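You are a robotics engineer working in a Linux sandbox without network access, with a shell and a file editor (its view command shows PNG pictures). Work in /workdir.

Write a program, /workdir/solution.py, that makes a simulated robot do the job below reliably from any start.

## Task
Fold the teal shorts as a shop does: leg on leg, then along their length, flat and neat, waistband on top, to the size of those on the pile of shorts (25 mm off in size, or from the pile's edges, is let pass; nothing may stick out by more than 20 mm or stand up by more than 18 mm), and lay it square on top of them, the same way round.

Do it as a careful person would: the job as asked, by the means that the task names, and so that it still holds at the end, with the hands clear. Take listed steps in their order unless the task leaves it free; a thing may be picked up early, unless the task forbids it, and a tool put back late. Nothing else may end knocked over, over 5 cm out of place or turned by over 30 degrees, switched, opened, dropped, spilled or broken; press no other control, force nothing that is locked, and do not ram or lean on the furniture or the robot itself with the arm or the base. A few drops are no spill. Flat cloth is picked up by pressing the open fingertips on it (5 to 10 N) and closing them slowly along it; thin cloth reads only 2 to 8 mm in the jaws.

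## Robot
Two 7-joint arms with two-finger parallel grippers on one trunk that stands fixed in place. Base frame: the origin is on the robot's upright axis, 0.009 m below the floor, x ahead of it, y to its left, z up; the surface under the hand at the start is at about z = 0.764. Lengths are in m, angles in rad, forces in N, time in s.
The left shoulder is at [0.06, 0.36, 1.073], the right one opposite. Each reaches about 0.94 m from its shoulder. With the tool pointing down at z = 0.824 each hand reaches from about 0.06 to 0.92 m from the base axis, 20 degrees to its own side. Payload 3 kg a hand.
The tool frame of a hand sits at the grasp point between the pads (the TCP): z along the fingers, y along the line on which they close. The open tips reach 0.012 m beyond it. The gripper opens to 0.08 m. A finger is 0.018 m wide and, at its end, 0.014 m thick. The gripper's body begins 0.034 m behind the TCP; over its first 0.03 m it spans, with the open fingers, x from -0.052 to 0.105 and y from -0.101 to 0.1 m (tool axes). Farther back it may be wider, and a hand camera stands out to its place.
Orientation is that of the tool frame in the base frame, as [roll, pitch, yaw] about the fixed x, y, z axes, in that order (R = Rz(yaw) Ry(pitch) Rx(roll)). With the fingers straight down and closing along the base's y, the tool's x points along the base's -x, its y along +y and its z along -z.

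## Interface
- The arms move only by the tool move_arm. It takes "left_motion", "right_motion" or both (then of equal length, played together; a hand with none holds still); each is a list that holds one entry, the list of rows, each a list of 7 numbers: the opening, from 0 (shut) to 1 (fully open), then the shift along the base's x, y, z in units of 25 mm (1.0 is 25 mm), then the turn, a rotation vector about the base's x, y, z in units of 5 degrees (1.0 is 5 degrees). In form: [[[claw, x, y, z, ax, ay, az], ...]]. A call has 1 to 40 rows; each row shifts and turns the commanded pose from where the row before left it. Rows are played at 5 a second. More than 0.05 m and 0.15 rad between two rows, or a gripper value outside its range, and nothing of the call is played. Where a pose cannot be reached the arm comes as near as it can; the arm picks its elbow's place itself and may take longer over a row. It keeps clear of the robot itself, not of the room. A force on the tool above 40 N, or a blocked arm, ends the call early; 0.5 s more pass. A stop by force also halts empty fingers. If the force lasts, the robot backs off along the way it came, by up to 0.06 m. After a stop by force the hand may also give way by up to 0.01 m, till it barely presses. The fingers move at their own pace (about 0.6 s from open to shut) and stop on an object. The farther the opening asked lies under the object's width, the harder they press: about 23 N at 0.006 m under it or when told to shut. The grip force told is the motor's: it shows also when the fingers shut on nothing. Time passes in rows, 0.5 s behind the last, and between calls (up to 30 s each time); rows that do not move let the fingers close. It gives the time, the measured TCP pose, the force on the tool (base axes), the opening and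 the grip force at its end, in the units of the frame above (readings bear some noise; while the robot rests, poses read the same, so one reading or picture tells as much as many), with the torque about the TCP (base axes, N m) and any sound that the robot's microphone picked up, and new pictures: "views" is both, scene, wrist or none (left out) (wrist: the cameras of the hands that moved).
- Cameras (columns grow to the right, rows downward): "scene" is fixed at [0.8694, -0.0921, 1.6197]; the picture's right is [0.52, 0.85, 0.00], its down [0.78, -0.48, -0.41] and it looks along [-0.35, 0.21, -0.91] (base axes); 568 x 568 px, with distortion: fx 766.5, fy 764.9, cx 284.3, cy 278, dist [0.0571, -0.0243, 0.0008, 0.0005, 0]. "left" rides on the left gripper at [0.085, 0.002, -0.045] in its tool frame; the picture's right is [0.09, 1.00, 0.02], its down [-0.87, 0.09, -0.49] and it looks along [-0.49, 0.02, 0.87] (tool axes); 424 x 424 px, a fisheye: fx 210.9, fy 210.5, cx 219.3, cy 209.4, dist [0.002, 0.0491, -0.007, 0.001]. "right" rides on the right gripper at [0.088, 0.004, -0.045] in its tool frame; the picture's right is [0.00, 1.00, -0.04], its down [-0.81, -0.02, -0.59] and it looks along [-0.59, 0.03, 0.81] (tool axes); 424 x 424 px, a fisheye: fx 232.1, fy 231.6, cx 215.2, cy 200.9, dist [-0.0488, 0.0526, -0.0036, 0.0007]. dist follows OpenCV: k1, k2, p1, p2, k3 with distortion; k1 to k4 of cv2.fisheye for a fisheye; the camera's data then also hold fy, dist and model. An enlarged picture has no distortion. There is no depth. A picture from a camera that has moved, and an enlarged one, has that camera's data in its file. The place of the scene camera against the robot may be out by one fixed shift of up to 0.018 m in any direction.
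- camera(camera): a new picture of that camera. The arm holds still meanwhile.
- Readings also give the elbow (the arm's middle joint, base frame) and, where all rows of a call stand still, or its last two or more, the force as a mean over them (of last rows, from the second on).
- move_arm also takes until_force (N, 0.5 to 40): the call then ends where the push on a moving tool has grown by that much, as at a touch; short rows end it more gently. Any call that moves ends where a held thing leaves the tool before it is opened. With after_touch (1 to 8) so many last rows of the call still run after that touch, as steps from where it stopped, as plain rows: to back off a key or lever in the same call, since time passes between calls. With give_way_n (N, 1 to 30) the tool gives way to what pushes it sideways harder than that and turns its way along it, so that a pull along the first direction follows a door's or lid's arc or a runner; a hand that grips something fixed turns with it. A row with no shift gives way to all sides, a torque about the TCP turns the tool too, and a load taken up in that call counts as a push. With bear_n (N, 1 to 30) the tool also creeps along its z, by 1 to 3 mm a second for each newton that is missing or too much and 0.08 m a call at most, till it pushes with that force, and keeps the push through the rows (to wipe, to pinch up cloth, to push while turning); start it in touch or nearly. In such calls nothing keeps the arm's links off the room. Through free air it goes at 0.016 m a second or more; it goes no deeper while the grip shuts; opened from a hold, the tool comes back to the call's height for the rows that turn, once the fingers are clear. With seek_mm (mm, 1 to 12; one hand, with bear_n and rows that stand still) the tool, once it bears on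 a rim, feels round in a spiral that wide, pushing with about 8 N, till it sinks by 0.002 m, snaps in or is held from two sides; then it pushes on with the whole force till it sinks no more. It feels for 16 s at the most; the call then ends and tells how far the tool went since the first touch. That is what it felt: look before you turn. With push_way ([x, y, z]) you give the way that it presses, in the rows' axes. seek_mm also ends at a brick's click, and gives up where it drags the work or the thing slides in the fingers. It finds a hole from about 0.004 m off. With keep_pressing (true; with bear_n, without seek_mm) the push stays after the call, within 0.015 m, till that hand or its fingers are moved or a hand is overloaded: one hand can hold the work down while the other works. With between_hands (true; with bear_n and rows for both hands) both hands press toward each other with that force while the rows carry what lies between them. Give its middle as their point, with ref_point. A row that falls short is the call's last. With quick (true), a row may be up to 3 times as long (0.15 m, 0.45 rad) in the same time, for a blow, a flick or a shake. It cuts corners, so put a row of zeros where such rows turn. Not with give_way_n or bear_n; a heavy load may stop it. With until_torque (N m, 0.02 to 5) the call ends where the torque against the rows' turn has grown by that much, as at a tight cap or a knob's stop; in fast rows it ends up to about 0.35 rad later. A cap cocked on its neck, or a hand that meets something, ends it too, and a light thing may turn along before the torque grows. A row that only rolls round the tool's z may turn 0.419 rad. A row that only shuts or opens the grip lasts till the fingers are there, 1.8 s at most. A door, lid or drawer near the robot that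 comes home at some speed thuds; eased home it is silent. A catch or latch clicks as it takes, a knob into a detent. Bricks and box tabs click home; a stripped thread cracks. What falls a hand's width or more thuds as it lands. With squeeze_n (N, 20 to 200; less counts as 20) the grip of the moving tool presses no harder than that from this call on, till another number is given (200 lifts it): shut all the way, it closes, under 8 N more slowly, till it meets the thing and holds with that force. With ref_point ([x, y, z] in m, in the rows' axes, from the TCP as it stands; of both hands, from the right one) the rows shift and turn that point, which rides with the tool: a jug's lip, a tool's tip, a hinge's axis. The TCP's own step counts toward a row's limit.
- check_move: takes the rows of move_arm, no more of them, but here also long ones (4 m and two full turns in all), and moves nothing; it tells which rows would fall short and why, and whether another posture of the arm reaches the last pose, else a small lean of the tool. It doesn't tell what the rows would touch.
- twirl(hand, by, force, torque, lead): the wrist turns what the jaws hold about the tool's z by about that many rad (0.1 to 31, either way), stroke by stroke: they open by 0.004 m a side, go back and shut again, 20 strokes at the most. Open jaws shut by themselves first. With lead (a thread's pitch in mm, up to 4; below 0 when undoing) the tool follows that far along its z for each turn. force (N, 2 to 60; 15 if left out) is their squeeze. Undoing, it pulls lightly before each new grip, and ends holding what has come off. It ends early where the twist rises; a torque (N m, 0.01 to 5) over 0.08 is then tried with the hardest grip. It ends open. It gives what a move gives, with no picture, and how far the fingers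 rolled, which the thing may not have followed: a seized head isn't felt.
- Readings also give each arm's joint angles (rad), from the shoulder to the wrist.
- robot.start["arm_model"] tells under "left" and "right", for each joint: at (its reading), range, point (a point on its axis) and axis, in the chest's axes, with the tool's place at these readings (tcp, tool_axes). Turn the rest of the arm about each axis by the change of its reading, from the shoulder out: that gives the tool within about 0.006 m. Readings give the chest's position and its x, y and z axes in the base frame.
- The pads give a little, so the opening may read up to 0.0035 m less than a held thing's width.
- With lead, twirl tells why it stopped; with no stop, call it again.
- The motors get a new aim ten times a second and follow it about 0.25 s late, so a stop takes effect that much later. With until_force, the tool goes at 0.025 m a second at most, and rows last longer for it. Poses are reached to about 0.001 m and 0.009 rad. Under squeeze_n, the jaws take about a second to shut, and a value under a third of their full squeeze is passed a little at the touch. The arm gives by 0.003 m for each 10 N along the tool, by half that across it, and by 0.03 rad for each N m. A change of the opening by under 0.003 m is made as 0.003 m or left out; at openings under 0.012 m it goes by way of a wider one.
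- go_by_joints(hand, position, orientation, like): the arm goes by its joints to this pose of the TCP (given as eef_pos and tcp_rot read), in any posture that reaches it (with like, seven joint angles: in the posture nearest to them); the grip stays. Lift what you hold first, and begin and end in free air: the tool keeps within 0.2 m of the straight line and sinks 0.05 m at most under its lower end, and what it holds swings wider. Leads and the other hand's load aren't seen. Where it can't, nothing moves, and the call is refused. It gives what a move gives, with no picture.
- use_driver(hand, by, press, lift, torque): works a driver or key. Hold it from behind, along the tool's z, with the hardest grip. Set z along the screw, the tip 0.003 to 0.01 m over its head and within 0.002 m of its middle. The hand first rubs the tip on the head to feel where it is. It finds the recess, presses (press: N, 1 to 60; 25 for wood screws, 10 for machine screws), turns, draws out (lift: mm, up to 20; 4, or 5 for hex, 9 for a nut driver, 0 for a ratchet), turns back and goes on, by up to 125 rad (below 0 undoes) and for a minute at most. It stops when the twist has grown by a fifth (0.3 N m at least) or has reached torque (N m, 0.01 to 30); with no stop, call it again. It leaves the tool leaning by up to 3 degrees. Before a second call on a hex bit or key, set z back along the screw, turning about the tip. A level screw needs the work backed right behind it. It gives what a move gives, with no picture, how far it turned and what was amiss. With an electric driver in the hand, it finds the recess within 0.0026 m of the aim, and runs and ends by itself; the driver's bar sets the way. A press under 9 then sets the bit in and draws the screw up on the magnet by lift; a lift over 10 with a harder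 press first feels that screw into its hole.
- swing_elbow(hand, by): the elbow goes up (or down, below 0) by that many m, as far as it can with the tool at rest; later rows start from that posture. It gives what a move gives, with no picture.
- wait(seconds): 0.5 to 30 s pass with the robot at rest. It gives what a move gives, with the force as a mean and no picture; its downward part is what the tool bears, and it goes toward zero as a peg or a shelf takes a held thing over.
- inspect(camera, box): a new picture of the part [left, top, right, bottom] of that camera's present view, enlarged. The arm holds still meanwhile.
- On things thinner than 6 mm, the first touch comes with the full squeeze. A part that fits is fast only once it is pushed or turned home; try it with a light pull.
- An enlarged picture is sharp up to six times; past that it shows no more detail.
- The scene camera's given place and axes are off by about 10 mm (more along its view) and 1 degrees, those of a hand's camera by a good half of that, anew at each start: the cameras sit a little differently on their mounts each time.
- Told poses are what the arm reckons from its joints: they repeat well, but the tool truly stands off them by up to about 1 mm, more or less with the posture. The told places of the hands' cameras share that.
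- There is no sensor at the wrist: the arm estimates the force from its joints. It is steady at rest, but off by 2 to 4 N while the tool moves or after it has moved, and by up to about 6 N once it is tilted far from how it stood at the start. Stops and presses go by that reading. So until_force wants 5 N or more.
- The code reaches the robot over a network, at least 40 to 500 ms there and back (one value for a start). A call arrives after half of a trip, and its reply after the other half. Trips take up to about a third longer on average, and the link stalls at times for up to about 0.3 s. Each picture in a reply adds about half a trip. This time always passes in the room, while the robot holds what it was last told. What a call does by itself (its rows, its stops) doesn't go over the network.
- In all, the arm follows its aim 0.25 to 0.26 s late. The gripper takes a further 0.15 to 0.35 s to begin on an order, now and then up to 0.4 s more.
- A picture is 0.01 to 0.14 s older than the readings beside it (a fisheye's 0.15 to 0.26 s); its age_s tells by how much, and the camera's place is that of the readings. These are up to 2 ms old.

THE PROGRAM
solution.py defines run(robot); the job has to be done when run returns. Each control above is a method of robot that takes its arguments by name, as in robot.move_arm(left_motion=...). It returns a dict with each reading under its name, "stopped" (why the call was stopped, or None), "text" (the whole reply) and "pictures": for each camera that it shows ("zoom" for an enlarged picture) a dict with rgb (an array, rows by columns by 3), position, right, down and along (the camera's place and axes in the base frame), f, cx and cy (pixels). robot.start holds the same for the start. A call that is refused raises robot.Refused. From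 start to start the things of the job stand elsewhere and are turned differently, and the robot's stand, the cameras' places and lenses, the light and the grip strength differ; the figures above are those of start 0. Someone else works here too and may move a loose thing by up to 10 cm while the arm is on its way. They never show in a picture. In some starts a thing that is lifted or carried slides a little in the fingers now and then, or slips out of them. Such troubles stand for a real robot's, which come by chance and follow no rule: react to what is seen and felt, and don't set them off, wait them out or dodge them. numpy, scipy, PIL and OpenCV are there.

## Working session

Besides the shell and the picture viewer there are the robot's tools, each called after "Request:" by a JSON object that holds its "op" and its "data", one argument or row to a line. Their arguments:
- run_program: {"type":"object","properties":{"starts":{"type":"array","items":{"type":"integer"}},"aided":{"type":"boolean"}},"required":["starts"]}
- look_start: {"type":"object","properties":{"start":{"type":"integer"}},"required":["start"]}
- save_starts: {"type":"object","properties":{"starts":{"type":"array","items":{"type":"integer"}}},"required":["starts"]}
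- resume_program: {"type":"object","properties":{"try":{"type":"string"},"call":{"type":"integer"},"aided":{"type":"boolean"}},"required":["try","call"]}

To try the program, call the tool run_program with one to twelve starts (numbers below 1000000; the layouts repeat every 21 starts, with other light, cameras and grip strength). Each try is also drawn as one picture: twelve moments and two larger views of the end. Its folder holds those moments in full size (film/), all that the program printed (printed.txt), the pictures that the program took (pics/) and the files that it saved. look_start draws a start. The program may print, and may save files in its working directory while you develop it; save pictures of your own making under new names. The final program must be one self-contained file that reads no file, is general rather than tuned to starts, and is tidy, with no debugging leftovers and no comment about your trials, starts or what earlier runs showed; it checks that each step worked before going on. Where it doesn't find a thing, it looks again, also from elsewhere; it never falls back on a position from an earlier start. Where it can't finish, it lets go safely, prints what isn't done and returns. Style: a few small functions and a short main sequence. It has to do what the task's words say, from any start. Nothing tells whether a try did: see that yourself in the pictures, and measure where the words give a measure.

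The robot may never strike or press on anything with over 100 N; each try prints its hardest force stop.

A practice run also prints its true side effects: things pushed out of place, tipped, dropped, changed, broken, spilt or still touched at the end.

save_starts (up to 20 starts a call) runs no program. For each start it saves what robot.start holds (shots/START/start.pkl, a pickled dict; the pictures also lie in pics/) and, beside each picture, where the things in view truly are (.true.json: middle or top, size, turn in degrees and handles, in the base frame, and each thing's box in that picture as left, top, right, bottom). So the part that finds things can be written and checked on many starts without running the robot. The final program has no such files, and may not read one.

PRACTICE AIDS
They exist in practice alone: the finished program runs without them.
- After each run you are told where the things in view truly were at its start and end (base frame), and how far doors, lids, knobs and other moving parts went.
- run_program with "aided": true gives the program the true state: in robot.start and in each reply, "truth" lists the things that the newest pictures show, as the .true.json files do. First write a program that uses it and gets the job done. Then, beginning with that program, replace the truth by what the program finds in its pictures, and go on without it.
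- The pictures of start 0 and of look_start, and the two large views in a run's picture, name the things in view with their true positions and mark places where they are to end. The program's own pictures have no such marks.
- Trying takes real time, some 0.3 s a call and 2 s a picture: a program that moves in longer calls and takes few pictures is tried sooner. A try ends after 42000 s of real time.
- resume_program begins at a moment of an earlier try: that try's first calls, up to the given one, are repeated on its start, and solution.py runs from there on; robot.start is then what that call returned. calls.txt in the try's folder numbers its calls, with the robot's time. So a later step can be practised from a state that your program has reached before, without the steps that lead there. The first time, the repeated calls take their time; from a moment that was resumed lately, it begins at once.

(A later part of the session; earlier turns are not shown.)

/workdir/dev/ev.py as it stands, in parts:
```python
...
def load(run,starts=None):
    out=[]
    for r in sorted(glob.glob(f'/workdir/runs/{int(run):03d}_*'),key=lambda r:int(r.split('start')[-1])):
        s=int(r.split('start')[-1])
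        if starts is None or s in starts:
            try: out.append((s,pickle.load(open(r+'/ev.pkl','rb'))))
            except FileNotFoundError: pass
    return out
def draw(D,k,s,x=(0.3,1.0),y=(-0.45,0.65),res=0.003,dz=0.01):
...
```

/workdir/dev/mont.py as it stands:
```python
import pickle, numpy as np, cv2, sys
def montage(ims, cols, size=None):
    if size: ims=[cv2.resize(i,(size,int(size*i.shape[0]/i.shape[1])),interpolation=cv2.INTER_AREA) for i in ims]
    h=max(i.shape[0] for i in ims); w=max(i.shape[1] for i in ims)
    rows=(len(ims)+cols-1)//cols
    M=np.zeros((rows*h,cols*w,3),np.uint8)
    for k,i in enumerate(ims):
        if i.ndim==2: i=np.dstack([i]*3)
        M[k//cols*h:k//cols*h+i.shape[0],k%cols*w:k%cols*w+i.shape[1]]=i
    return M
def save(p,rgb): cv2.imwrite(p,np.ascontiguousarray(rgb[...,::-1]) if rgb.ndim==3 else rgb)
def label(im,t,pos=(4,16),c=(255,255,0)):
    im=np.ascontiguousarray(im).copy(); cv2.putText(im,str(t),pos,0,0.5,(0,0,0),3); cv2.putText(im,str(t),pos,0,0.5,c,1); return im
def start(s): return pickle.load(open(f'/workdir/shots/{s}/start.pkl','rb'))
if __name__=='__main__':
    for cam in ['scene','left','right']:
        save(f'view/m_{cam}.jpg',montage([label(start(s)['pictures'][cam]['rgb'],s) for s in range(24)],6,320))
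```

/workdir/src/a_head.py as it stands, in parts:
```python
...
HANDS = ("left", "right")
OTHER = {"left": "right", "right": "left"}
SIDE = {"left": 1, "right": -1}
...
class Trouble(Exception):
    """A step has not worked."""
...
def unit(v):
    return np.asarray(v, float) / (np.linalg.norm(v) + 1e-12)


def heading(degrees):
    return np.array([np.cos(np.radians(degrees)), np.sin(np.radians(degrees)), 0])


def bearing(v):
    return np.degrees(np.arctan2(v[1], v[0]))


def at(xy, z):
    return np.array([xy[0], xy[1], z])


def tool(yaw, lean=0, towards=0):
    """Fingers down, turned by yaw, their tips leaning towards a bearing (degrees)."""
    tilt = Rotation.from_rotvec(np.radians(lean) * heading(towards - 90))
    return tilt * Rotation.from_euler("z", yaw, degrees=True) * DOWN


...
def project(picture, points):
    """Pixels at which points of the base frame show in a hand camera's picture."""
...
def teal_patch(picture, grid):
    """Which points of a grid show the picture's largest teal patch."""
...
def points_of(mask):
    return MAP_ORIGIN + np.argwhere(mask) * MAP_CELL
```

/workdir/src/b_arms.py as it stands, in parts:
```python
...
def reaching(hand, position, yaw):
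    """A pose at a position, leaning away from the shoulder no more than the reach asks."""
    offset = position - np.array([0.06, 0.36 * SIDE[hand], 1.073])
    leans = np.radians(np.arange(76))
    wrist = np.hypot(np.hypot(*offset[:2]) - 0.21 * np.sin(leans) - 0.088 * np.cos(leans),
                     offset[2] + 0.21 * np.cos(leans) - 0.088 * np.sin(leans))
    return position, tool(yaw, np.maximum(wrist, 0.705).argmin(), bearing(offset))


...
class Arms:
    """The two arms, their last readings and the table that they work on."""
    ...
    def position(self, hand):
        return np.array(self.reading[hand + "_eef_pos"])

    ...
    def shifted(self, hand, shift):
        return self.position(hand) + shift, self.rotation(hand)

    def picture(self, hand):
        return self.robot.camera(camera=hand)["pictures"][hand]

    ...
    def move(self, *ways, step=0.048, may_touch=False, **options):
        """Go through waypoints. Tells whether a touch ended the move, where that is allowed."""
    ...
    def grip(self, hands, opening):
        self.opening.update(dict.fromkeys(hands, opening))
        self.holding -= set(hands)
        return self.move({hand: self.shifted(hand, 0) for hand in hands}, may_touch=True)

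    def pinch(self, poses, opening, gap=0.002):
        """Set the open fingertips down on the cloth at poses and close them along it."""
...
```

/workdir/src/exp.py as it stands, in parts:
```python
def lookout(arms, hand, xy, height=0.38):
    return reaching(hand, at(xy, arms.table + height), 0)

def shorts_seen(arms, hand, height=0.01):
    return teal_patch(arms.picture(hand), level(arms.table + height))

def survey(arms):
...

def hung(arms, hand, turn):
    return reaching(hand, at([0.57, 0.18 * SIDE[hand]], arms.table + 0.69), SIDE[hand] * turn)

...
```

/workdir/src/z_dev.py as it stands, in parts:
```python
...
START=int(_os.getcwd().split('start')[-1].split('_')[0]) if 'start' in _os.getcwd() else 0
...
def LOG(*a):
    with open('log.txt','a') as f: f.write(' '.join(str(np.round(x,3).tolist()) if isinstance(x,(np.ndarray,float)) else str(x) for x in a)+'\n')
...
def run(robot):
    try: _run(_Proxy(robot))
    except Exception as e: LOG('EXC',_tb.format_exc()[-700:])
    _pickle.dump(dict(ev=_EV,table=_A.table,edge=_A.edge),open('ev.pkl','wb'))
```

```bash
cd /workdir; grep -v hanging_scan runs/035_start0/log.txt | cut -c1-230; for s in 1 2 3 4 5 6 7; do echo == $s; grep -E '^take|grip' runs/035_start$s/log.txt | cut -c1-120; tail -n 2 runs/035_start$s/log.txt | cut -c1-250; done
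```

```text
#1 1|1 survey l(0.520 0.280 1.140) F3 w79.9 r(0.600 -0.250 1.139) F1 w79.9  
#3 4|4 survey l(0.654 0.422 0.795) F2 w79.9 r(0.600 -0.250 1.140) F2 w79.9  
#4 6|8 survey l(0.654 0.423 0.775) F2 w79.9 r(0.600 -0.250 1.140) F2 w79.9 stopped in row 13 (left hand): the force on the tool changed by as much as was asked; the commanded pose now lies on the row's line, as far along as the to
#5 9|11 survey l(0.734 0.148 1.063) F1 w79.9 r(0.600 -0.250 1.140) F1 w79.9  
#7 14|13 _p/pinch l(0.707 0.162 0.855) F2 w48.0 r(0.600 -0.251 1.140) F2 w79.9  
#8 40|14 _p/pinch l(0.707 0.163 0.831) F1 w48.0 r(0.600 -0.251 1.140) F2 w79.9  
#9 79|17 _p/pinch/grip l(0.707 0.163 0.831) F2 w4.3 r(0.600 -0.251 1.140) F2 w79.9  
#10 103|19  l(0.707 0.163 0.981) F2 w4.1 r(0.600 -0.251 1.140) F2 w79.9  
#35 519|47 take l(0.570 0.180 1.452) F2 w3.8 r(0.518 -0.115 1.172) F2 w79.9  ['left hand out of reach, approached as far as the arm can: row 6 (row 6: joint 7 at its end (1 is at the shoulder); short by 0.0 m and 0.122 rad)']
EXC Traceback (most recent call last):
  File "solution.py", line 369, in run
    try: _run(_Proxy(robot))
         ~~~~^^^^^^^^^^^^^^^
  File "solution.py", line 323, in run
    take(arms, "left", k)
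    ~~~~^^^^^^^^^^^^^^^^^
  File "solution.py", line 300, in take
    arms.move({hand: hung(arms, hand, np.clip(turn, -220, 90))})
    ~~~~~~~~~^^^^^^^^^^^^^^^^^^^^^^^^^^^^^^^^^^^^^^^^^^^^^^^^^^^
  File "solution.py", line 239, in move
    raise Trouble(self.reading["stopped"] or "a pose is out of reach")
<run_path>.Trouble: a pose is out of reach

== 1
#9 136|22 _p/pinch/grip l(0.689 0.117 0.814) F1 w2.4 r(0.600 -0.250 1.140) F1 w79.9  
take 2 -125.318 [-0.005, -0.102, -0.217]
#41 617|60 take/grip l(0.571 0.180 1.437) F4 w2.4 r(0.567 0.096 1.232) F3 w4.1  
#43 654|63 grip l(0.570 0.231 1.337) F2 w79.9 r(0.567 0.097 1.231) F3 w4.1  
<run_path>.Trouble: a pose is out of reach

== 2
#9 65|16 _p/pinch/grip l(0.719 0.153 0.831) F2 w2.5 r(0.600 -0.250 1.140) F1 w80.0  
<run_path>.Trouble: a pose is out of reach

== 3
#9 121|22 _p/pinch/grip l(0.689 0.131 0.827) F3 w1.6 r(0.600 -0.250 1.140) F2 w80.0  
<run_path>.Trouble: the cloth slipped out of the fingers

== 4
#9 52|17 _p/pinch/grip l(0.707 0.193 0.812) F2 w0.0 r(0.600 -0.249 1.140) F2 w80.0  
#12 195|26 _p/pinch/grip l(0.708 0.192 0.792) F3 w2.8 r(0.600 -0.249 1.140) F2 w80.0  
<run_path>.Trouble: a pose is out of reach

== 5
#9 42|20 _p/pinch/grip l(0.691 0.094 0.812) F3 w0.0 r(0.600 -0.251 1.139) F1 w80.1  
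#12 111|26 _p/pinch/grip l(0.690 0.094 0.792) F3 w3.0 r(0.600 -0.251 1.139) F2 w80.1  
take 3 -46.671 [-0.001, -0.047, -0.178]
#44 731|74 take/grip l(0.570 0.181 1.437) F1 w3.0 r(0.572 0.151 1.270) F4 w4.5  
#46 767|77 grip l(0.570 0.231 1.336) F2 w79.8 r(0.572 0.151 1.269) F4 w4.5  
take 2 -97.962 [-0.003, 0.02, -0.004]
#78 1255|128 take/grip l(0.568 -0.171 1.448) F27 w45.0 r(0.576 -0.191 1.439) F29 w3.9  
#79 1275|131  l(0.553 0.293 1.302) F1 w2.4 r(0.544 0.012 1.303) F1 w2.1  
#80 1287|133  l(0.553 0.314 1.301) F2 w2.4 r(0.543 0.015 1.304) F3 w2.1 stopped in row 7 (left hand): the force on the tool changed by as much as was asked; the commanded pose now lies on the row's line, as far along as the tool got 
== 6
#9 119|20 _p/pinch/grip l(0.699 0.195 0.820) F2 w2.5 r(0.600 -0.250 1.140) F2 w80.0  
<run_path>.Trouble: a pose is out of reach

== 7
#9 93|22 _p/pinch/grip l(0.726 0.198 0.820) F1 w5.2 r(0.600 -0.251 1.141) F1 w79.9  
take 2 -113.813 [-0.007, -0.064, -0.186]
#41 783|77 take/grip l(0.570 0.181 1.444) F3 w4.1 r(0.567 0.133 1.268) F1 w4.1  
#43 828|80 grip l(0.570 0.231 1.344) F1 w79.9 r(0.567 0.133 1.268) F2 w3.3  
<run_path>.Trouble: a pose is out of reach
```

```bash
cd /workdir && cat > dev/scan.py <<'E'
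import sys; sys.path[:0]=['/workdir/dev']
from ev import *
def scans(run,starts=None):
    for s,D in load(run,starts):
        cur=[];rd=None
        for e in D['ev']+[('pic',0,'end')]:
            if e[0]=='read': rd=e[3]
            if e[0]=='pic':
                if 'scan' in e[2]:
                    h={'left':'right','right':'left'}[e[3]]
                    cur.append(dict(pic=e[4],top=np.array(rd[h+'_eef_pos']),rot=Rot.from_euler('xyz',rd[h+'_tcp_rot']),truth=e[5].get('teal'),hand=h,n=e[1]))
                elif cur: yield s,cur; cur=[]
def sideimg(v,res=0.003,half=0.2,d0=0.08,d1=0.7):
    pic=v['pic']; a=unit((v['top']-pic['position'])*[1,1,0]); r=np.cross(a,Z)
    U,V=np.meshgrid(np.arange(-half,half,res),np.arange(d0,d1,res))
    uv=project(pic,v['top']+U[...,None]*r-V[...,None]*Z).astype(np.float32)
    im=cv2.remap(np.ascontiguousarray(pic['rgb']),uv[...,0],uv[...,1],cv2.INTER_CUBIC)
    im=(255*(im/255)**0.7).astype(np.uint8)
    for c,t in zip((v['truth'] or {}).get('own_corners',[]),'HhWw'):
        d=np.array(c)-pic['position']; p=pic['position']+d*((v['top']-pic['position'])@a)/(d@a)-v['top']
        cv2.circle(im,(int((p@r+half)/res),int((-p[2]-d0)/res)),2,{'H':(255,255,0),'h':(255,255,0),'W':(255,0,255),'w':(255,0,0)}[t],-1)
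    return im
if __name__=='__main__':
    ims=[]
    for s,V in scans(sys.argv[1],eval(sys.argv[2])):
        ims+=[label(sideimg(v,0.0026),f"{s}#{v['n']}") for v in V]; n=len(V)
    save('/workdir/view/a.jpg',montage(ims,n))
E
python dev/scan.py 35 '[0,1,2,7]'; grep -h 'out of reach,' runs/035_start[17]/log.txt | cut -c1-300
```

```text
#69 996|94 take l(0.517 0.115 1.155) F3 w79.9 r(0.570 -0.181 1.435) F2 w3.8  ['right hand out of reach, approached as far as the arm can: row 6 (row 6: joint 7 at its end (1 is at the shoulder); short by 0.001 m and 0.14 rad)']
#69 1251|121 take l(0.518 0.116 1.163) F3 w79.9 r(0.570 -0.180 1.442) F3 w3.3  ['right hand out of reach, approached as far as the arm can: row 6 (row 6: joint 7 at its end (1 is at the shoulder); short by 0.001 m and 0.14 rad)']
```

View /workdir/view/a.jpg

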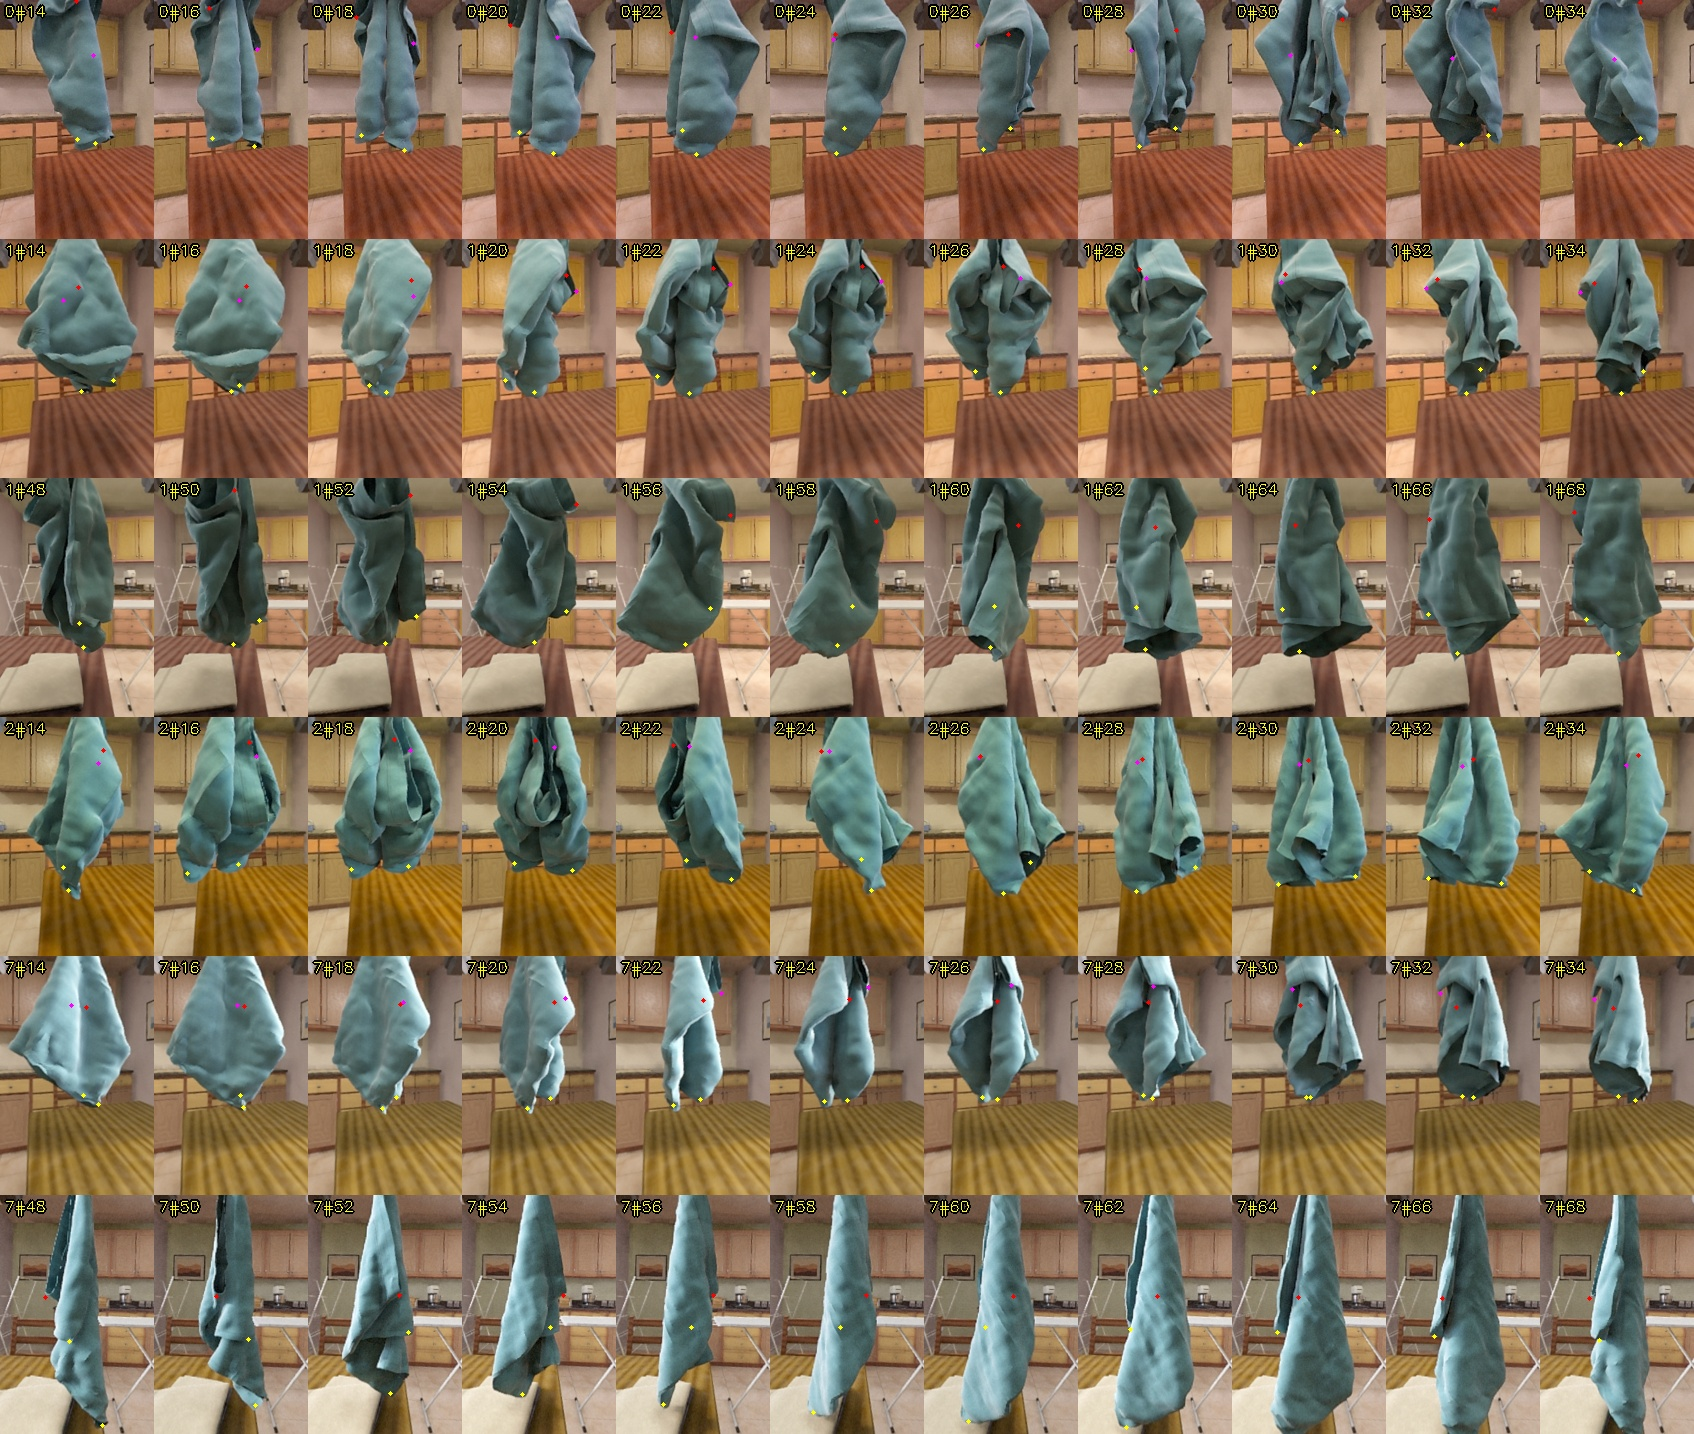

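```bash
cd /workdir && python - <<'E'
s=open('src/b_arms.py').read()
s=s.replace("""    return position, tool(yaw, np.maximum(wrist, 0.705).argmin(), bearing(offset))""","""    beyond = np.maximum(wrist - 0.705, 0)
    return position - beyond.min() * unit(offset), tool(yaw, beyond.argmin(), bearing(offset))""")
open('src/b_arms.py','w').write(s)
s=open('src/exp.py').read()
s=s[:s.index('def hung(')]+'''
def parked(arms, hand):
    return at([0.55, {"left": 0.62, "right": -0.36}[hand]], arms.table + 0.2), tool(-70 * SIDE[hand], 35, -70 * SIDE[hand])

def hanging_length(arms, hand):
    top = arms.position(hand)
    across, down = np.meshgrid(np.arange(-0.25, 0.25, 0.004), np.arange(0.1, 0.8, 0.004))
    seen = teal_patch(arms.picture(OTHER[hand]), top + across[..., None] * X - down[..., None] * Z)
    return down[seen].max()

def trail(arms, hand, spot):
    other = OTHER[hand]; way = SIDE[hand] * Y
    start = at(spot, arms.table) - 0.08 * way
    arms.move({h: arms.shifted(h, 0.12 * Z) for h in HANDS},
              {hand: reaching(hand, start + 0.62 * Z, 0), other: parked(arms, other)})
    length = min(0.66, hanging_length(arms, hand)); LOG('length', length)
    arms.move({hand: reaching(hand, start + (length + 0.02) * Z, 0)},
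              {hand: reaching(hand, start + 0.18 * Z + (length - 0.1) * way, 0)},
              {hand: reaching(hand, start + 0.18 * Z + (length - 0.0) * way, 0),
               other: lookout(arms, other, at(spot, 0) - 0.05 * way, 0.3)})
    cloth = points_of(shorts_seen(arms, other))
    return extreme(cloth, bearing(-way))

def extreme(cloth, b, depth=0.012):
    tip = cloth[(cloth @ heading(b)[:2]).argmax()]
    return tip + depth * unit(cloth[np.linalg.norm(cloth - tip, axis=1) < 0.05].mean(axis=0) - tip)

def both(arms, x, y, h, d):
    return {k: reaching(k, np.array([x, y + SIDE[k] * d / 2, arms.table + h]), -80 * SIDE[k]) for k in HANDS}

def span(arms): return np.linalg.norm(arms.position("left") - arms.position("right"))

def spread(arms, y):
    d = max(0.2, span(arms) - 0.05)
    arms.move({h: arms.shifted(h, 0.15 * Z) for h in HANDS}, both(arms, 0.58, y, 0.5, d))
    arms.move(both(arms, 0.58, y, 0.5, 0.68), step=0.005, until_force=5, may_touch=True)
    d = span(arms); LOG('span', d); d *= 0.87 if d > 0.4 else 0.97
    arms.move(both(arms, 0.78, y, 0.5, d), both(arms, 0.84, y, 0.44, d), both(arms, 0.7, y, 0.33, d), both(arms, 0.57, y, 0.22, d), views='wrist')
    arms.move(both(arms, 0.66, y, 0.06, d))
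    release(arms, y)

def release(arms, y):
    arms.grip(HANDS, 0.7)
    arms.move({h: arms.shifted(h, 0.12 * Z) for h in HANDS}, {"left": lookout(arms, "left", (0.7, y)), "right": lookout(arms, "right", (0.6, -0.15), 0.25)})
    return shorts_seen(arms, "left")

def take_two(arms, l, r, yaw=45):
    if l[1] - r[1] > 0.24:
        ok = arms.pinch({"left": reaching("left", at(l, arms.table), -yaw), "right": reaching("right", at(r, arms.table), yaw)}, 0.7)
    else:
        arms.move({"left": lookout(arms, "left", l + [0, 0.2], 0.25)})
        ok = arms.pinch({"right": reaching("right", at(r, arms.table), yaw)}, 0.7)
        arms.move({"right": arms.shifted("right", [-0.02, l[1] - r[1] - 0.25, 0.04])})
        ok &= arms.pinch({"left": reaching("left", at(l, arms.table), -yaw)}, 0.7)
    if not ok: raise Trouble('missed')

def run(robot):
    arms = Arms(robot)
    survey(arms)
    cloth = points_of(shorts_seen(arms, "left", 0.02))
    v = START % 3
    if v == 0:
        arms.pinch({"left": reaching("left", at(extreme(cloth, 90, 0.018), arms.table), 0)}, 0.7)
        tip = trail(arms, "left", [0.62, 0.11])
        arms.pinch({"right": reaching("right", at(tip, arms.table), 30)}, 0.7)
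    elif v == 1:
        take_two(arms, extreme(cloth, 90, 0.018), extreme(cloth, -150, 0.018), 30)
    else:
        p = cloth.mean(axis=0) + [0, -0.06]
        for height in (0.035, 0.015, 0.002):
            if arms.pinch({"left": reaching("left", at(p, arms.table), 0)}, 0.6, height): break
        def one(x, h): return {"left": reaching("left", np.array([x, 0.18, arms.table + h]), [-90, 80][START // 3 % 2])}
        arms.move({"left": arms.shifted("left", 0.15 * Z)}, one(0.7, 0.56), one(0.82, 0.52), one(0.57, 0.3), one(0.63, 0.08))
        cloth = points_of(release(arms, 0.2))
        take_two(arms, extreme(cloth, 40), extreme(cloth, -40))
    spread(arms, 0.25)
    for _ in range(2):
        cloth = points_of(shorts_seen(arms, "left"))
        take_two(arms, extreme(cloth, 30), extreme(cloth, -30))
        spread(arms, 0.25)
'''
open('src/exp.py','w').write(s)
s=open('src/z_dev.py').read()
s=s.replace("LOG('EXC',_tb.format_exc()[-700:])","LOG('EXC',[(f.name,f.lineno) for f in _tb.extract_tb(e.__traceback__)][1:],repr(e))")
open('src/z_dev.py','w').write(s)
E
cat src/a_head.py src/b_arms.py src/exp.py src/z_dev.py > solution.py; python -c "import solution"
```

```text
(no output)
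```

Request:
{"op": "run_program", "data": {
  "starts": [0,1,2,3,5,6,7,9,13,16,23,26],
  "aided": true
}}

```text
start 0: the program ran to its end; ended at 61 s after 27 calls; force stops 0; side effects: teal shorts is still touched; picture: runs/036_start0/film.png
truly, at the start (base frame, m): teal shorts middle [0.714, 0.171, 0.796], its own corners (two of the hem, then the upper outer ends) [[0.661, 0.204, 0.765], [0.694, 0.098, 0.765], [0.673, 0.078, 0.789], [0.618, 0.202, 0.768]], the middle of its top edge [0.716, 0.085, 0.809], 19% lying open; folded beige shorts middle [0.74, -0.243, 0.787]; folded blue shorts middle [0.736, -0.25, 0.771]
truly, at the end (base frame, m): teal shorts middle [0.618, 0.292, 0.778], its own corners (two of the hem, then the upper outer ends) [[0.629, 0.555, 0.765], [0.697, -0.009, 0.784], [0.732, 0.175, 0.774], [0.605, 0.533, 0.77]], the middle of its top edge [0.668, 0.36, 0.765], 38% lying open; folded beige shorts middle [0.74, -0.243, 0.787]; folded blue shorts middle [0.736, -0.25, 0.771]

start 1: the program ran to its end; ended at 51 s after 20 calls; force stops 0; side effects: teal shorts is still touched; picture: runs/036_start1/film.png
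truly, at the start (base frame, m): teal shorts middle [0.695, 0.125, 0.778], its own corners (two of the hem, then the upper outer ends) [[0.644, 0.16, 0.747], [0.673, 0.052, 0.747], [0.651, 0.033, 0.772], [0.601, 0.159, 0.751]], the middle of its top edge [0.694, 0.039, 0.791], 19% lying open; folded beige shorts middle [0.712, -0.297, 0.769]; folded blue shorts middle [0.708, -0.304, 0.754]
truly, at the end (base frame, m): teal shorts middle [0.608, 0.256, 0.765], its own corners (two of the hem, then the upper outer ends) [[0.533, 0.496, 0.749], [0.596, -0.019, 0.75], [0.695, 0.089, 0.76], [0.666, 0.444, 0.755]], the middle of its top edge [0.671, 0.275, 0.748], 33% lying open; folded beige shorts middle [0.712, -0.297, 0.769]; folded blue shorts middle [0.708, -0.304, 0.754]

start 2: the program ran to its end; ended at 55 s after 21 calls; force stops 0; side effects: teal shorts is still touched; picture: runs/036_start2/film.png
truly, at the start (base frame, m): teal shorts middle [0.72, 0.203, 0.794], its own corners (two of the hem, then the upper outer ends) [[0.67, 0.241, 0.763], [0.694, 0.132, 0.763], [0.671, 0.114, 0.788], [0.627, 0.242, 0.767]], the middle of its top edge [0.714, 0.117, 0.808], 19% lying open; folded beige shorts middle [0.72, -0.212, 0.785]; folded blue shorts middle [0.715, -0.218, 0.77]
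truly, at the end (base frame, m): teal shorts middle [0.667, 0.147, 0.783], its own corners (two of the hem, then the upper outer ends) [[0.888, 0.19, 0.779], [0.829, 0.102, 0.765], [0.493, 0.157, 0.769], [0.531, 0.269, 0.795]], the middle of its top edge [0.642, 0.211, 0.823], 39% lying open; folded beige shorts middle [0.72, -0.212, 0.785]; folded blue shorts middle [0.715, -0.218, 0.77]; sparkling water jug middle [1.212, 0.481, 0.827], turned 2.0 degrees

start 3: the program ran to its end; ended at 102 s after 45 calls; force stops 0; side effects: none; picture: runs/036_start3/film.png
truly, at the start (base frame, m): teal shorts middle [0.692, 0.186, 0.792], its own corners (two of the hem, then the upper outer ends) [[0.642, 0.224, 0.761], [0.665, 0.115, 0.761], [0.643, 0.097, 0.785], [0.599, 0.226, 0.764]], the middle of its top edge [0.686, 0.1, 0.805], 19% lying open; folded beige shorts middle [0.673, -0.227, 0.783]; folded blue shorts middle [0.669, -0.233, 0.768]
truly, at the end (base frame, m): teal shorts middle [0.622, 0.282, 0.772], its own corners (two of the hem, then the upper outer ends) [[0.642, 0.555, 0.763], [0.689, 0.008, 0.761], [0.792, 0.127, 0.766], [0.691, 0.497, 0.77]], the middle of its top edge [0.746, 0.318, 0.764], 47% lying open; folded beige shorts middle [0.673, -0.227, 0.783]; folded blue shorts middle [0.669, -0.233, 0.768]

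start 5: the program ran to its end; ended at 91 s after 37 calls; force stops 0; side effects: teal shorts is still touched; picture: runs/036_start5/film.png
truly, at the start (base frame, m): teal shorts middle [0.698, 0.176, 0.777], its own corners (two of the hem, then the upper outer ends) [[0.652, 0.218, 0.747], [0.665, 0.108, 0.747], [0.641, 0.092, 0.771], [0.61, 0.224, 0.75]], the middle of its top edge [0.684, 0.091, 0.791], 19% lying open; folded beige shorts middle [0.662, -0.231, 0.769]; folded blue shorts middle [0.656, -0.236, 0.753]
truly, at the end (base frame, m): teal shorts middle [0.626, 0.258, 0.761], its own corners (two of the hem, then the upper outer ends) [[0.621, 0.028, 0.751], [0.664, 0.483, 0.747], [0.763, 0.409, 0.755], [0.683, 0.082, 0.751]], the middle of its top edge [0.796, 0.236, 0.747], 46% lying open; folded beige shorts middle [0.661, -0.236, 0.769]; folded blue shorts middle [0.656, -0.236, 0.753]; sparkling water jug middle [1.215, 0.405, 0.81], turned -4.0 degrees

start 6: the program ran to its end; ended at 107 s after 45 calls; force stops 0; side effects: none; picture: runs/036_start6/film.png
truly, at the start (base frame, m): teal shorts middle [0.708, 0.166, 0.785], its own corners (two of the hem, then the upper outer ends) [[0.658, 0.202, 0.754], [0.684, 0.094, 0.754], [0.662, 0.076, 0.778], [0.615, 0.203, 0.757]], the middle of its top edge [0.705, 0.08, 0.798], 19% lying open; folded beige shorts middle [0.695, -0.255, 0.776]; folded blue shorts middle [0.691, -0.261, 0.76]
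truly, at the end (base frame, m): teal shorts middle [0.598, 0.313, 0.765], its own corners (two of the hem, then the upper outer ends) [[0.588, 0.577, 0.754], [0.69, -0.038, 0.772], [0.74, 0.241, 0.763], [0.536, 0.558, 0.76]], the middle of its top edge [0.638, 0.408, 0.754], 41% lying open; folded beige shorts middle [0.695, -0.255, 0.776]; folded blue shorts middle [0.691, -0.261, 0.76]

start 7: the program ran to its end; ended at 110 s after 38 calls; force stops 0; side effects: none; picture: runs/036_start7/film.png
truly, at the start (base frame, m): teal shorts middle [0.697, 0.209, 0.785], its own corners (two of the hem, then the upper outer ends) [[0.644, 0.243, 0.754], [0.677, 0.136, 0.754], [0.657, 0.117, 0.778], [0.601, 0.24, 0.757]], the middle of its top edge [0.699, 0.123, 0.798], 19% lying open; folded beige shorts middle [0.726, -0.21, 0.776]; folded blue shorts middle [0.722, -0.216, 0.761]
truly, at the end (base frame, m): teal shorts middle [0.607, 0.267, 0.764], its own corners (two of the hem, then the upper outer ends) [[0.593, 0.56, 0.76], [0.627, -0.024, 0.754], [0.725, 0.128, 0.762], [0.615, 0.494, 0.766]], the middle of its top edge [0.674, 0.316, 0.757], 35% lying open; folded beige shorts middle [0.726, -0.21, 0.776]; folded blue shorts middle [0.722, -0.216, 0.761]

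start 9: the program ran to its end; ended at 105 s after 45 calls; force stops 0; side effects: none; picture: runs/036_start9/film.png
truly, at the start (base frame, m): teal shorts middle [0.71, 0.169, 0.793], its own corners (two of the hem, then the upper outer ends) [[0.658, 0.204, 0.762], [0.688, 0.096, 0.762], [0.666, 0.077, 0.786], [0.615, 0.203, 0.765]], the middle of its top edge [0.709, 0.083, 0.806], 19% lying open; folded beige shorts middle [0.725, -0.24, 0.784]; folded blue shorts middle [0.721, -0.246, 0.768]
truly, at the end (base frame, m): teal shorts middle [0.611, 0.293, 0.773], its own corners (two of the hem, then the upper outer ends) [[0.617, 0.566, 0.762], [0.711, -0.026, 0.773], [0.774, 0.209, 0.769], [0.6, 0.545, 0.773]], the middle of its top edge [0.685, 0.381, 0.762], 42% lying open; folded beige shorts middle [0.725, -0.24, 0.784]; folded blue shorts middle [0.721, -0.246, 0.768]

start 13: the program ran to its end; ended at 96 s after 38 calls; force stops 0; side effects: none; picture: runs/036_start13/film.png
truly, at the start (base frame, m): teal shorts middle [0.708, 0.164, 0.794], its own corners (two of the hem, then the upper outer ends) [[0.66, 0.205, 0.763], [0.677, 0.095, 0.763], [0.654, 0.078, 0.787], [0.618, 0.209, 0.766]], the middle of its top edge [0.697, 0.079, 0.807], 19% lying open; folded beige shorts middle [0.678, -0.238, 0.785]; folded blue shorts middle [0.673, -0.244, 0.77]
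truly, at the end (base frame, m): teal shorts middle [0.598, 0.268, 0.778], its own corners (two of the hem, then the upper outer ends) [[0.593, 0.515, 0.763], [0.608, -0.004, 0.763], [0.685, 0.131, 0.771], [0.602, 0.493, 0.776]], the middle of its top edge [0.64, 0.315, 0.768], 33% lying open; folded beige shorts middle [0.678, -0.238, 0.785]; folded blue shorts middle [0.673, -0.244, 0.77]

start 16: the program ran to its end; ended at 56 s after 20 calls; force stops 0; side effects: teal shorts is still touched; picture: runs/036_start16/film.png
truly, at the start (base frame, m): teal shorts middle [0.738, 0.159, 0.779], its own corners (two of the hem, then the upper outer ends) [[0.689, 0.199, 0.748], [0.71, 0.089, 0.748], [0.687, 0.072, 0.773], [0.646, 0.201, 0.752]], the middle of its top edge [0.73, 0.074, 0.792], 19% lying open; folded beige shorts middle [0.726, -0.261, 0.77]; folded blue shorts middle [0.722, -0.268, 0.755]
truly, at the end (base frame, m): teal shorts middle [0.609, 0.268, 0.76], its own corners (two of the hem, then the upper outer ends) [[0.556, 0.526, 0.748], [0.606, -0.013, 0.748], [0.685, 0.113, 0.753], [0.613, 0.48, 0.758]], the middle of its top edge [0.649, 0.306, 0.749], 33% lying open; folded beige shorts middle [0.726, -0.261, 0.77]; folded blue shorts middle [0.722, -0.268, 0.755]

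start 23: the program ran to its end; ended at 56 s after 24 calls; force stops 0; side effects: shorts pile was pushed out of place; shorts pile was pushed out of place; shorts pile is still touched; teal shorts is still touched; picture: runs/036_start23/film.png
truly, at the start (base frame, m): teal shorts middle [0.72, 0.203, 0.794], its own corners (two of the hem, then the upper outer ends) [[0.67, 0.241, 0.763], [0.694, 0.132, 0.763], [0.671, 0.114, 0.788], [0.627, 0.242, 0.767]], the middle of its top edge [0.714, 0.117, 0.808], 19% lying open; folded beige shorts middle [0.72, -0.212, 0.785]; folded blue shorts middle [0.715, -0.218, 0.77]
truly, at the end (base frame, m): teal shorts middle [0.641, 0.169, 0.785], its own corners (two of the hem, then the upper outer ends) [[0.769, 0.157, 0.763], [0.775, 0.16, 0.782], [0.707, 0.158, 0.791], [0.611, 0.068, 0.801]], the middle of its top edge [0.691, 0.196, 0.818], 19% lying open; folded beige shorts middle [0.721, -0.281, 0.786]; folded blue shorts middle [0.717, -0.279, 0.77]

start 26: the program ran to its end; ended at 50 s after 21 calls; force stops 0; side effects: teal shorts is still touched; picture: runs/036_start26/film.png
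truly, at the start (base frame, m): teal shorts middle [0.698, 0.176, 0.777], its own corners (two of the hem, then the upper outer ends) [[0.652, 0.218, 0.747], [0.665, 0.107, 0.747], [0.641, 0.092, 0.771], [0.61, 0.224, 0.75]], the middle of its top edge [0.684, 0.091, 0.791], 19% lying open; folded beige shorts middle [0.662, -0.231, 0.769]; folded blue shorts middle [0.656, -0.237, 0.753]
truly, at the end (base frame, m): teal shorts middle [0.662, 0.166, 0.765], its own corners (two of the hem, then the upper outer ends) [[0.864, 0.269, 0.758], [0.773, 0.112, 0.747], [0.525, 0.207, 0.759], [0.527, 0.285, 0.775]], the middle of its top edge [0.66, 0.218, 0.805], 37% lying open; folded beige shorts middle [0.662, -0.231, 0.769]; folded blue shorts middle [0.656, -0.237, 0.753]; sparkling water jug middle [1.215, 0.405, 0.81], turned -4.0 degrees
```

```bash
cd /workdir; for r in runs/036_*; do echo $r $(grep -v '^#' $r/log.txt | cut -c1-200) $(grep -o 'out of reach,.*' $r/log.txt | cut -c50-200); done; python dev/ev.py 36 'f=^shorts_seen|trail/shorts' res=0.0032 cols=7 'y=(-0.15,0.62)' 'x=(0.4,0.95)'
```

```text
runs/036_start0 length 0.572 span 0.62 EXC [('run', 359), ('take_two', 335)] Trouble('missed')
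runs/036_start1 span 0.564 EXC [('run', 359), ('take_two', 335)] Trouble('missed')
runs/036_start13 span 0.371 span 0.528 span 0.469
runs/036_start16 span 0.553 EXC [('run', 359), ('take_two', 335)] Trouble('missed')
runs/036_start2 EXC [('run', 355), ('take_two', 335)] Trouble('missed')
runs/036_start23 EXC [('run', 355), ('take_two', 335)] Trouble('missed')
runs/036_start26 EXC [('run', 355), ('take_two', 335)] Trouble('missed')
runs/036_start3 length 0.564 span 0.448 span 0.449 span 0.56
runs/036_start5 span 0.482 EXC [('run', 359), ('take_two', 335)] Trouble('missed')
runs/036_start6 length 0.608 span 0.573 span 0.448 span 0.623
runs/036_start7 span 0.568 span 0.561 span 0.58
runs/036_start9 length 0.584 span 0.627 span 0.634 span 0.576
```

View /workdir/view/a.jpg

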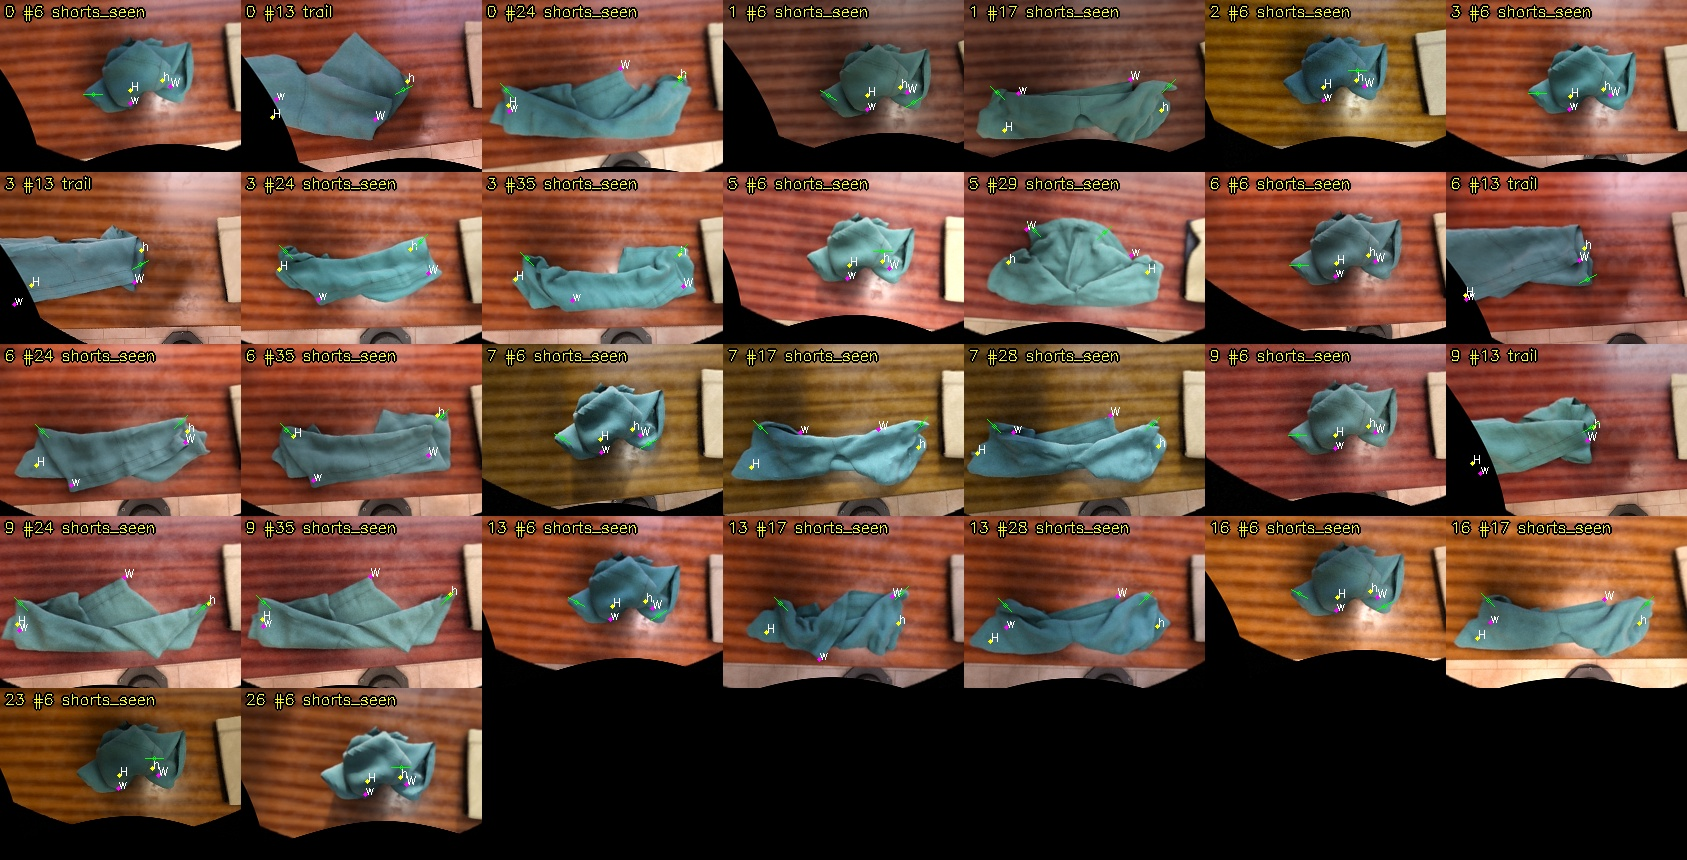

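```bash
cd /workdir && for r in runs/036_*; do echo $r; grep -B1 'pinch/grip' $r/log.txt | grep -v '^--' | sed -E 's/^(#[0-9]+) [0-9]+\|([0-9]+) [^ ]+ l\([-.0-9]+ [-.0-9]+ ([.0-9]+)\) (F[0-9]+) (w[-.0-9]+) r\([-.0-9]+ [-.0-9]+ ([.0-9]+)\) (F[0-9]+) (w[-.0-9]+).*/\1 t\2 \4 \5 \7 \8/' | paste - - | awk '{printf "  %s dt%d L %s %s R %s %s;", $7, substr($8,2)-substr($2,2), $3,$10,$5,$12}'; echo; done; python - <<'E'
import sys; sys.path.insert(0,'/workdir/dev')
from ev import *
ims=[]
for s,D in load(36,[0,1,16,2,23,26,5]):
    k=[k for k,e in enumerate(D['ev']) if e[0]=='pic'][-1]
    ims.append(draw(D,k,s,(0.45,0.95),(-0.1,0.62),0.0018))
save('view/a.jpg',montage(ims,4))
E
```

```text
runs/036_start0
  #9 dt1 L F6 w3.4 R F2 w79.9;  #16 dt3 L F1 w3.1 R F6 w4.1;  #27 dt3 L F13 w0.0 R F7 w3.8;
runs/036_start1
  #9 dt2 L F4 w1.7 R F3 w7.2;  #20 dt1 L F3 w0.0 R F3 w0.0;
runs/036_start13
  #9 dt6 L F6 w3.3 R F4 w7.9;  #20 dt6 L F7 w7.3 R F11 w3.0;  #31 dt2 L F10 w4.0 R F7 w3.0;
runs/036_start16
  #9 dt3 L F4 w3.5 R F4 w8.6;  #20 dt2 L F7 w2.7 R F7 w0.0;
runs/036_start2
  #9 dt6 L F5 w3.5 R F1 w80.0;  #17 dt2 L F3 w55.5 R F6 w3.0;  #21 dt1 L F3 w0.0 R F2 w3.0;
runs/036_start23
  #9 dt5 L F3 w0.0 R F2 w80.0;  #12 dt2 L F10 w6.0 R F2 w80.0;  #20 dt2 L F2 w56.2 R F18 w0.0;  #24 dt2 L F3 w3.3 R F3 w0.0;
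runs/036_start26
  #9 dt6 L F4 w3.4 R F1 w80.1;  #17 dt2 L F2 w56.0 R F6 w0.0;  #21 dt2 L F1 w2.8 R F2 w0.0;
runs/036_start3
  #9 dt2 L F12 w4.6 R F2 w80.0;  #16 dt3 L F3 w4.2 R F7 w5.5;  #27 dt2 L F12 w2.7 R F7 w3.2;  #38 dt3 L F5 w2.7 R F3 w3.8;
runs/036_start5
  #9 dt3 L F3 w3.0 R F1 w80.1;  #17 dt2 L F2 w55.5 R F13 w2.1;  #21 dt3 L F8 w3.9 R F1 w2.1;  #33 dt2 L F2 w55.5 R F23 w0.0;  #37 dt1 L F5 w2.4 R F1 w0.0;
runs/036_start6
  #9 dt1 L F8 w3.0 R F1 w80.0;  #16 dt3 L F2 w2.5 R F3 w4.4;  #27 dt4 L F8 w3.9 R F5 w5.1;  #38 dt6 L F15 w3.7 R F4 w3.7;
runs/036_start7
  #9 dt3 L F4 w5.2 R F3 w8.5;  #20 dt2 L F4 w2.6 R F5 w1.5;  #31 dt3 L F5 w1.9 R F8 w3.0;
runs/036_start9
  #9 dt1 L F7 w3.2 R F2 w80.1;  #16 dt1 L F2 w3.2 R F10 w2.4;  #27 dt5 L F5 w1.8 R F7 w4.2;  #38 dt6 L F9 w2.1 R F6 w7.0;
```

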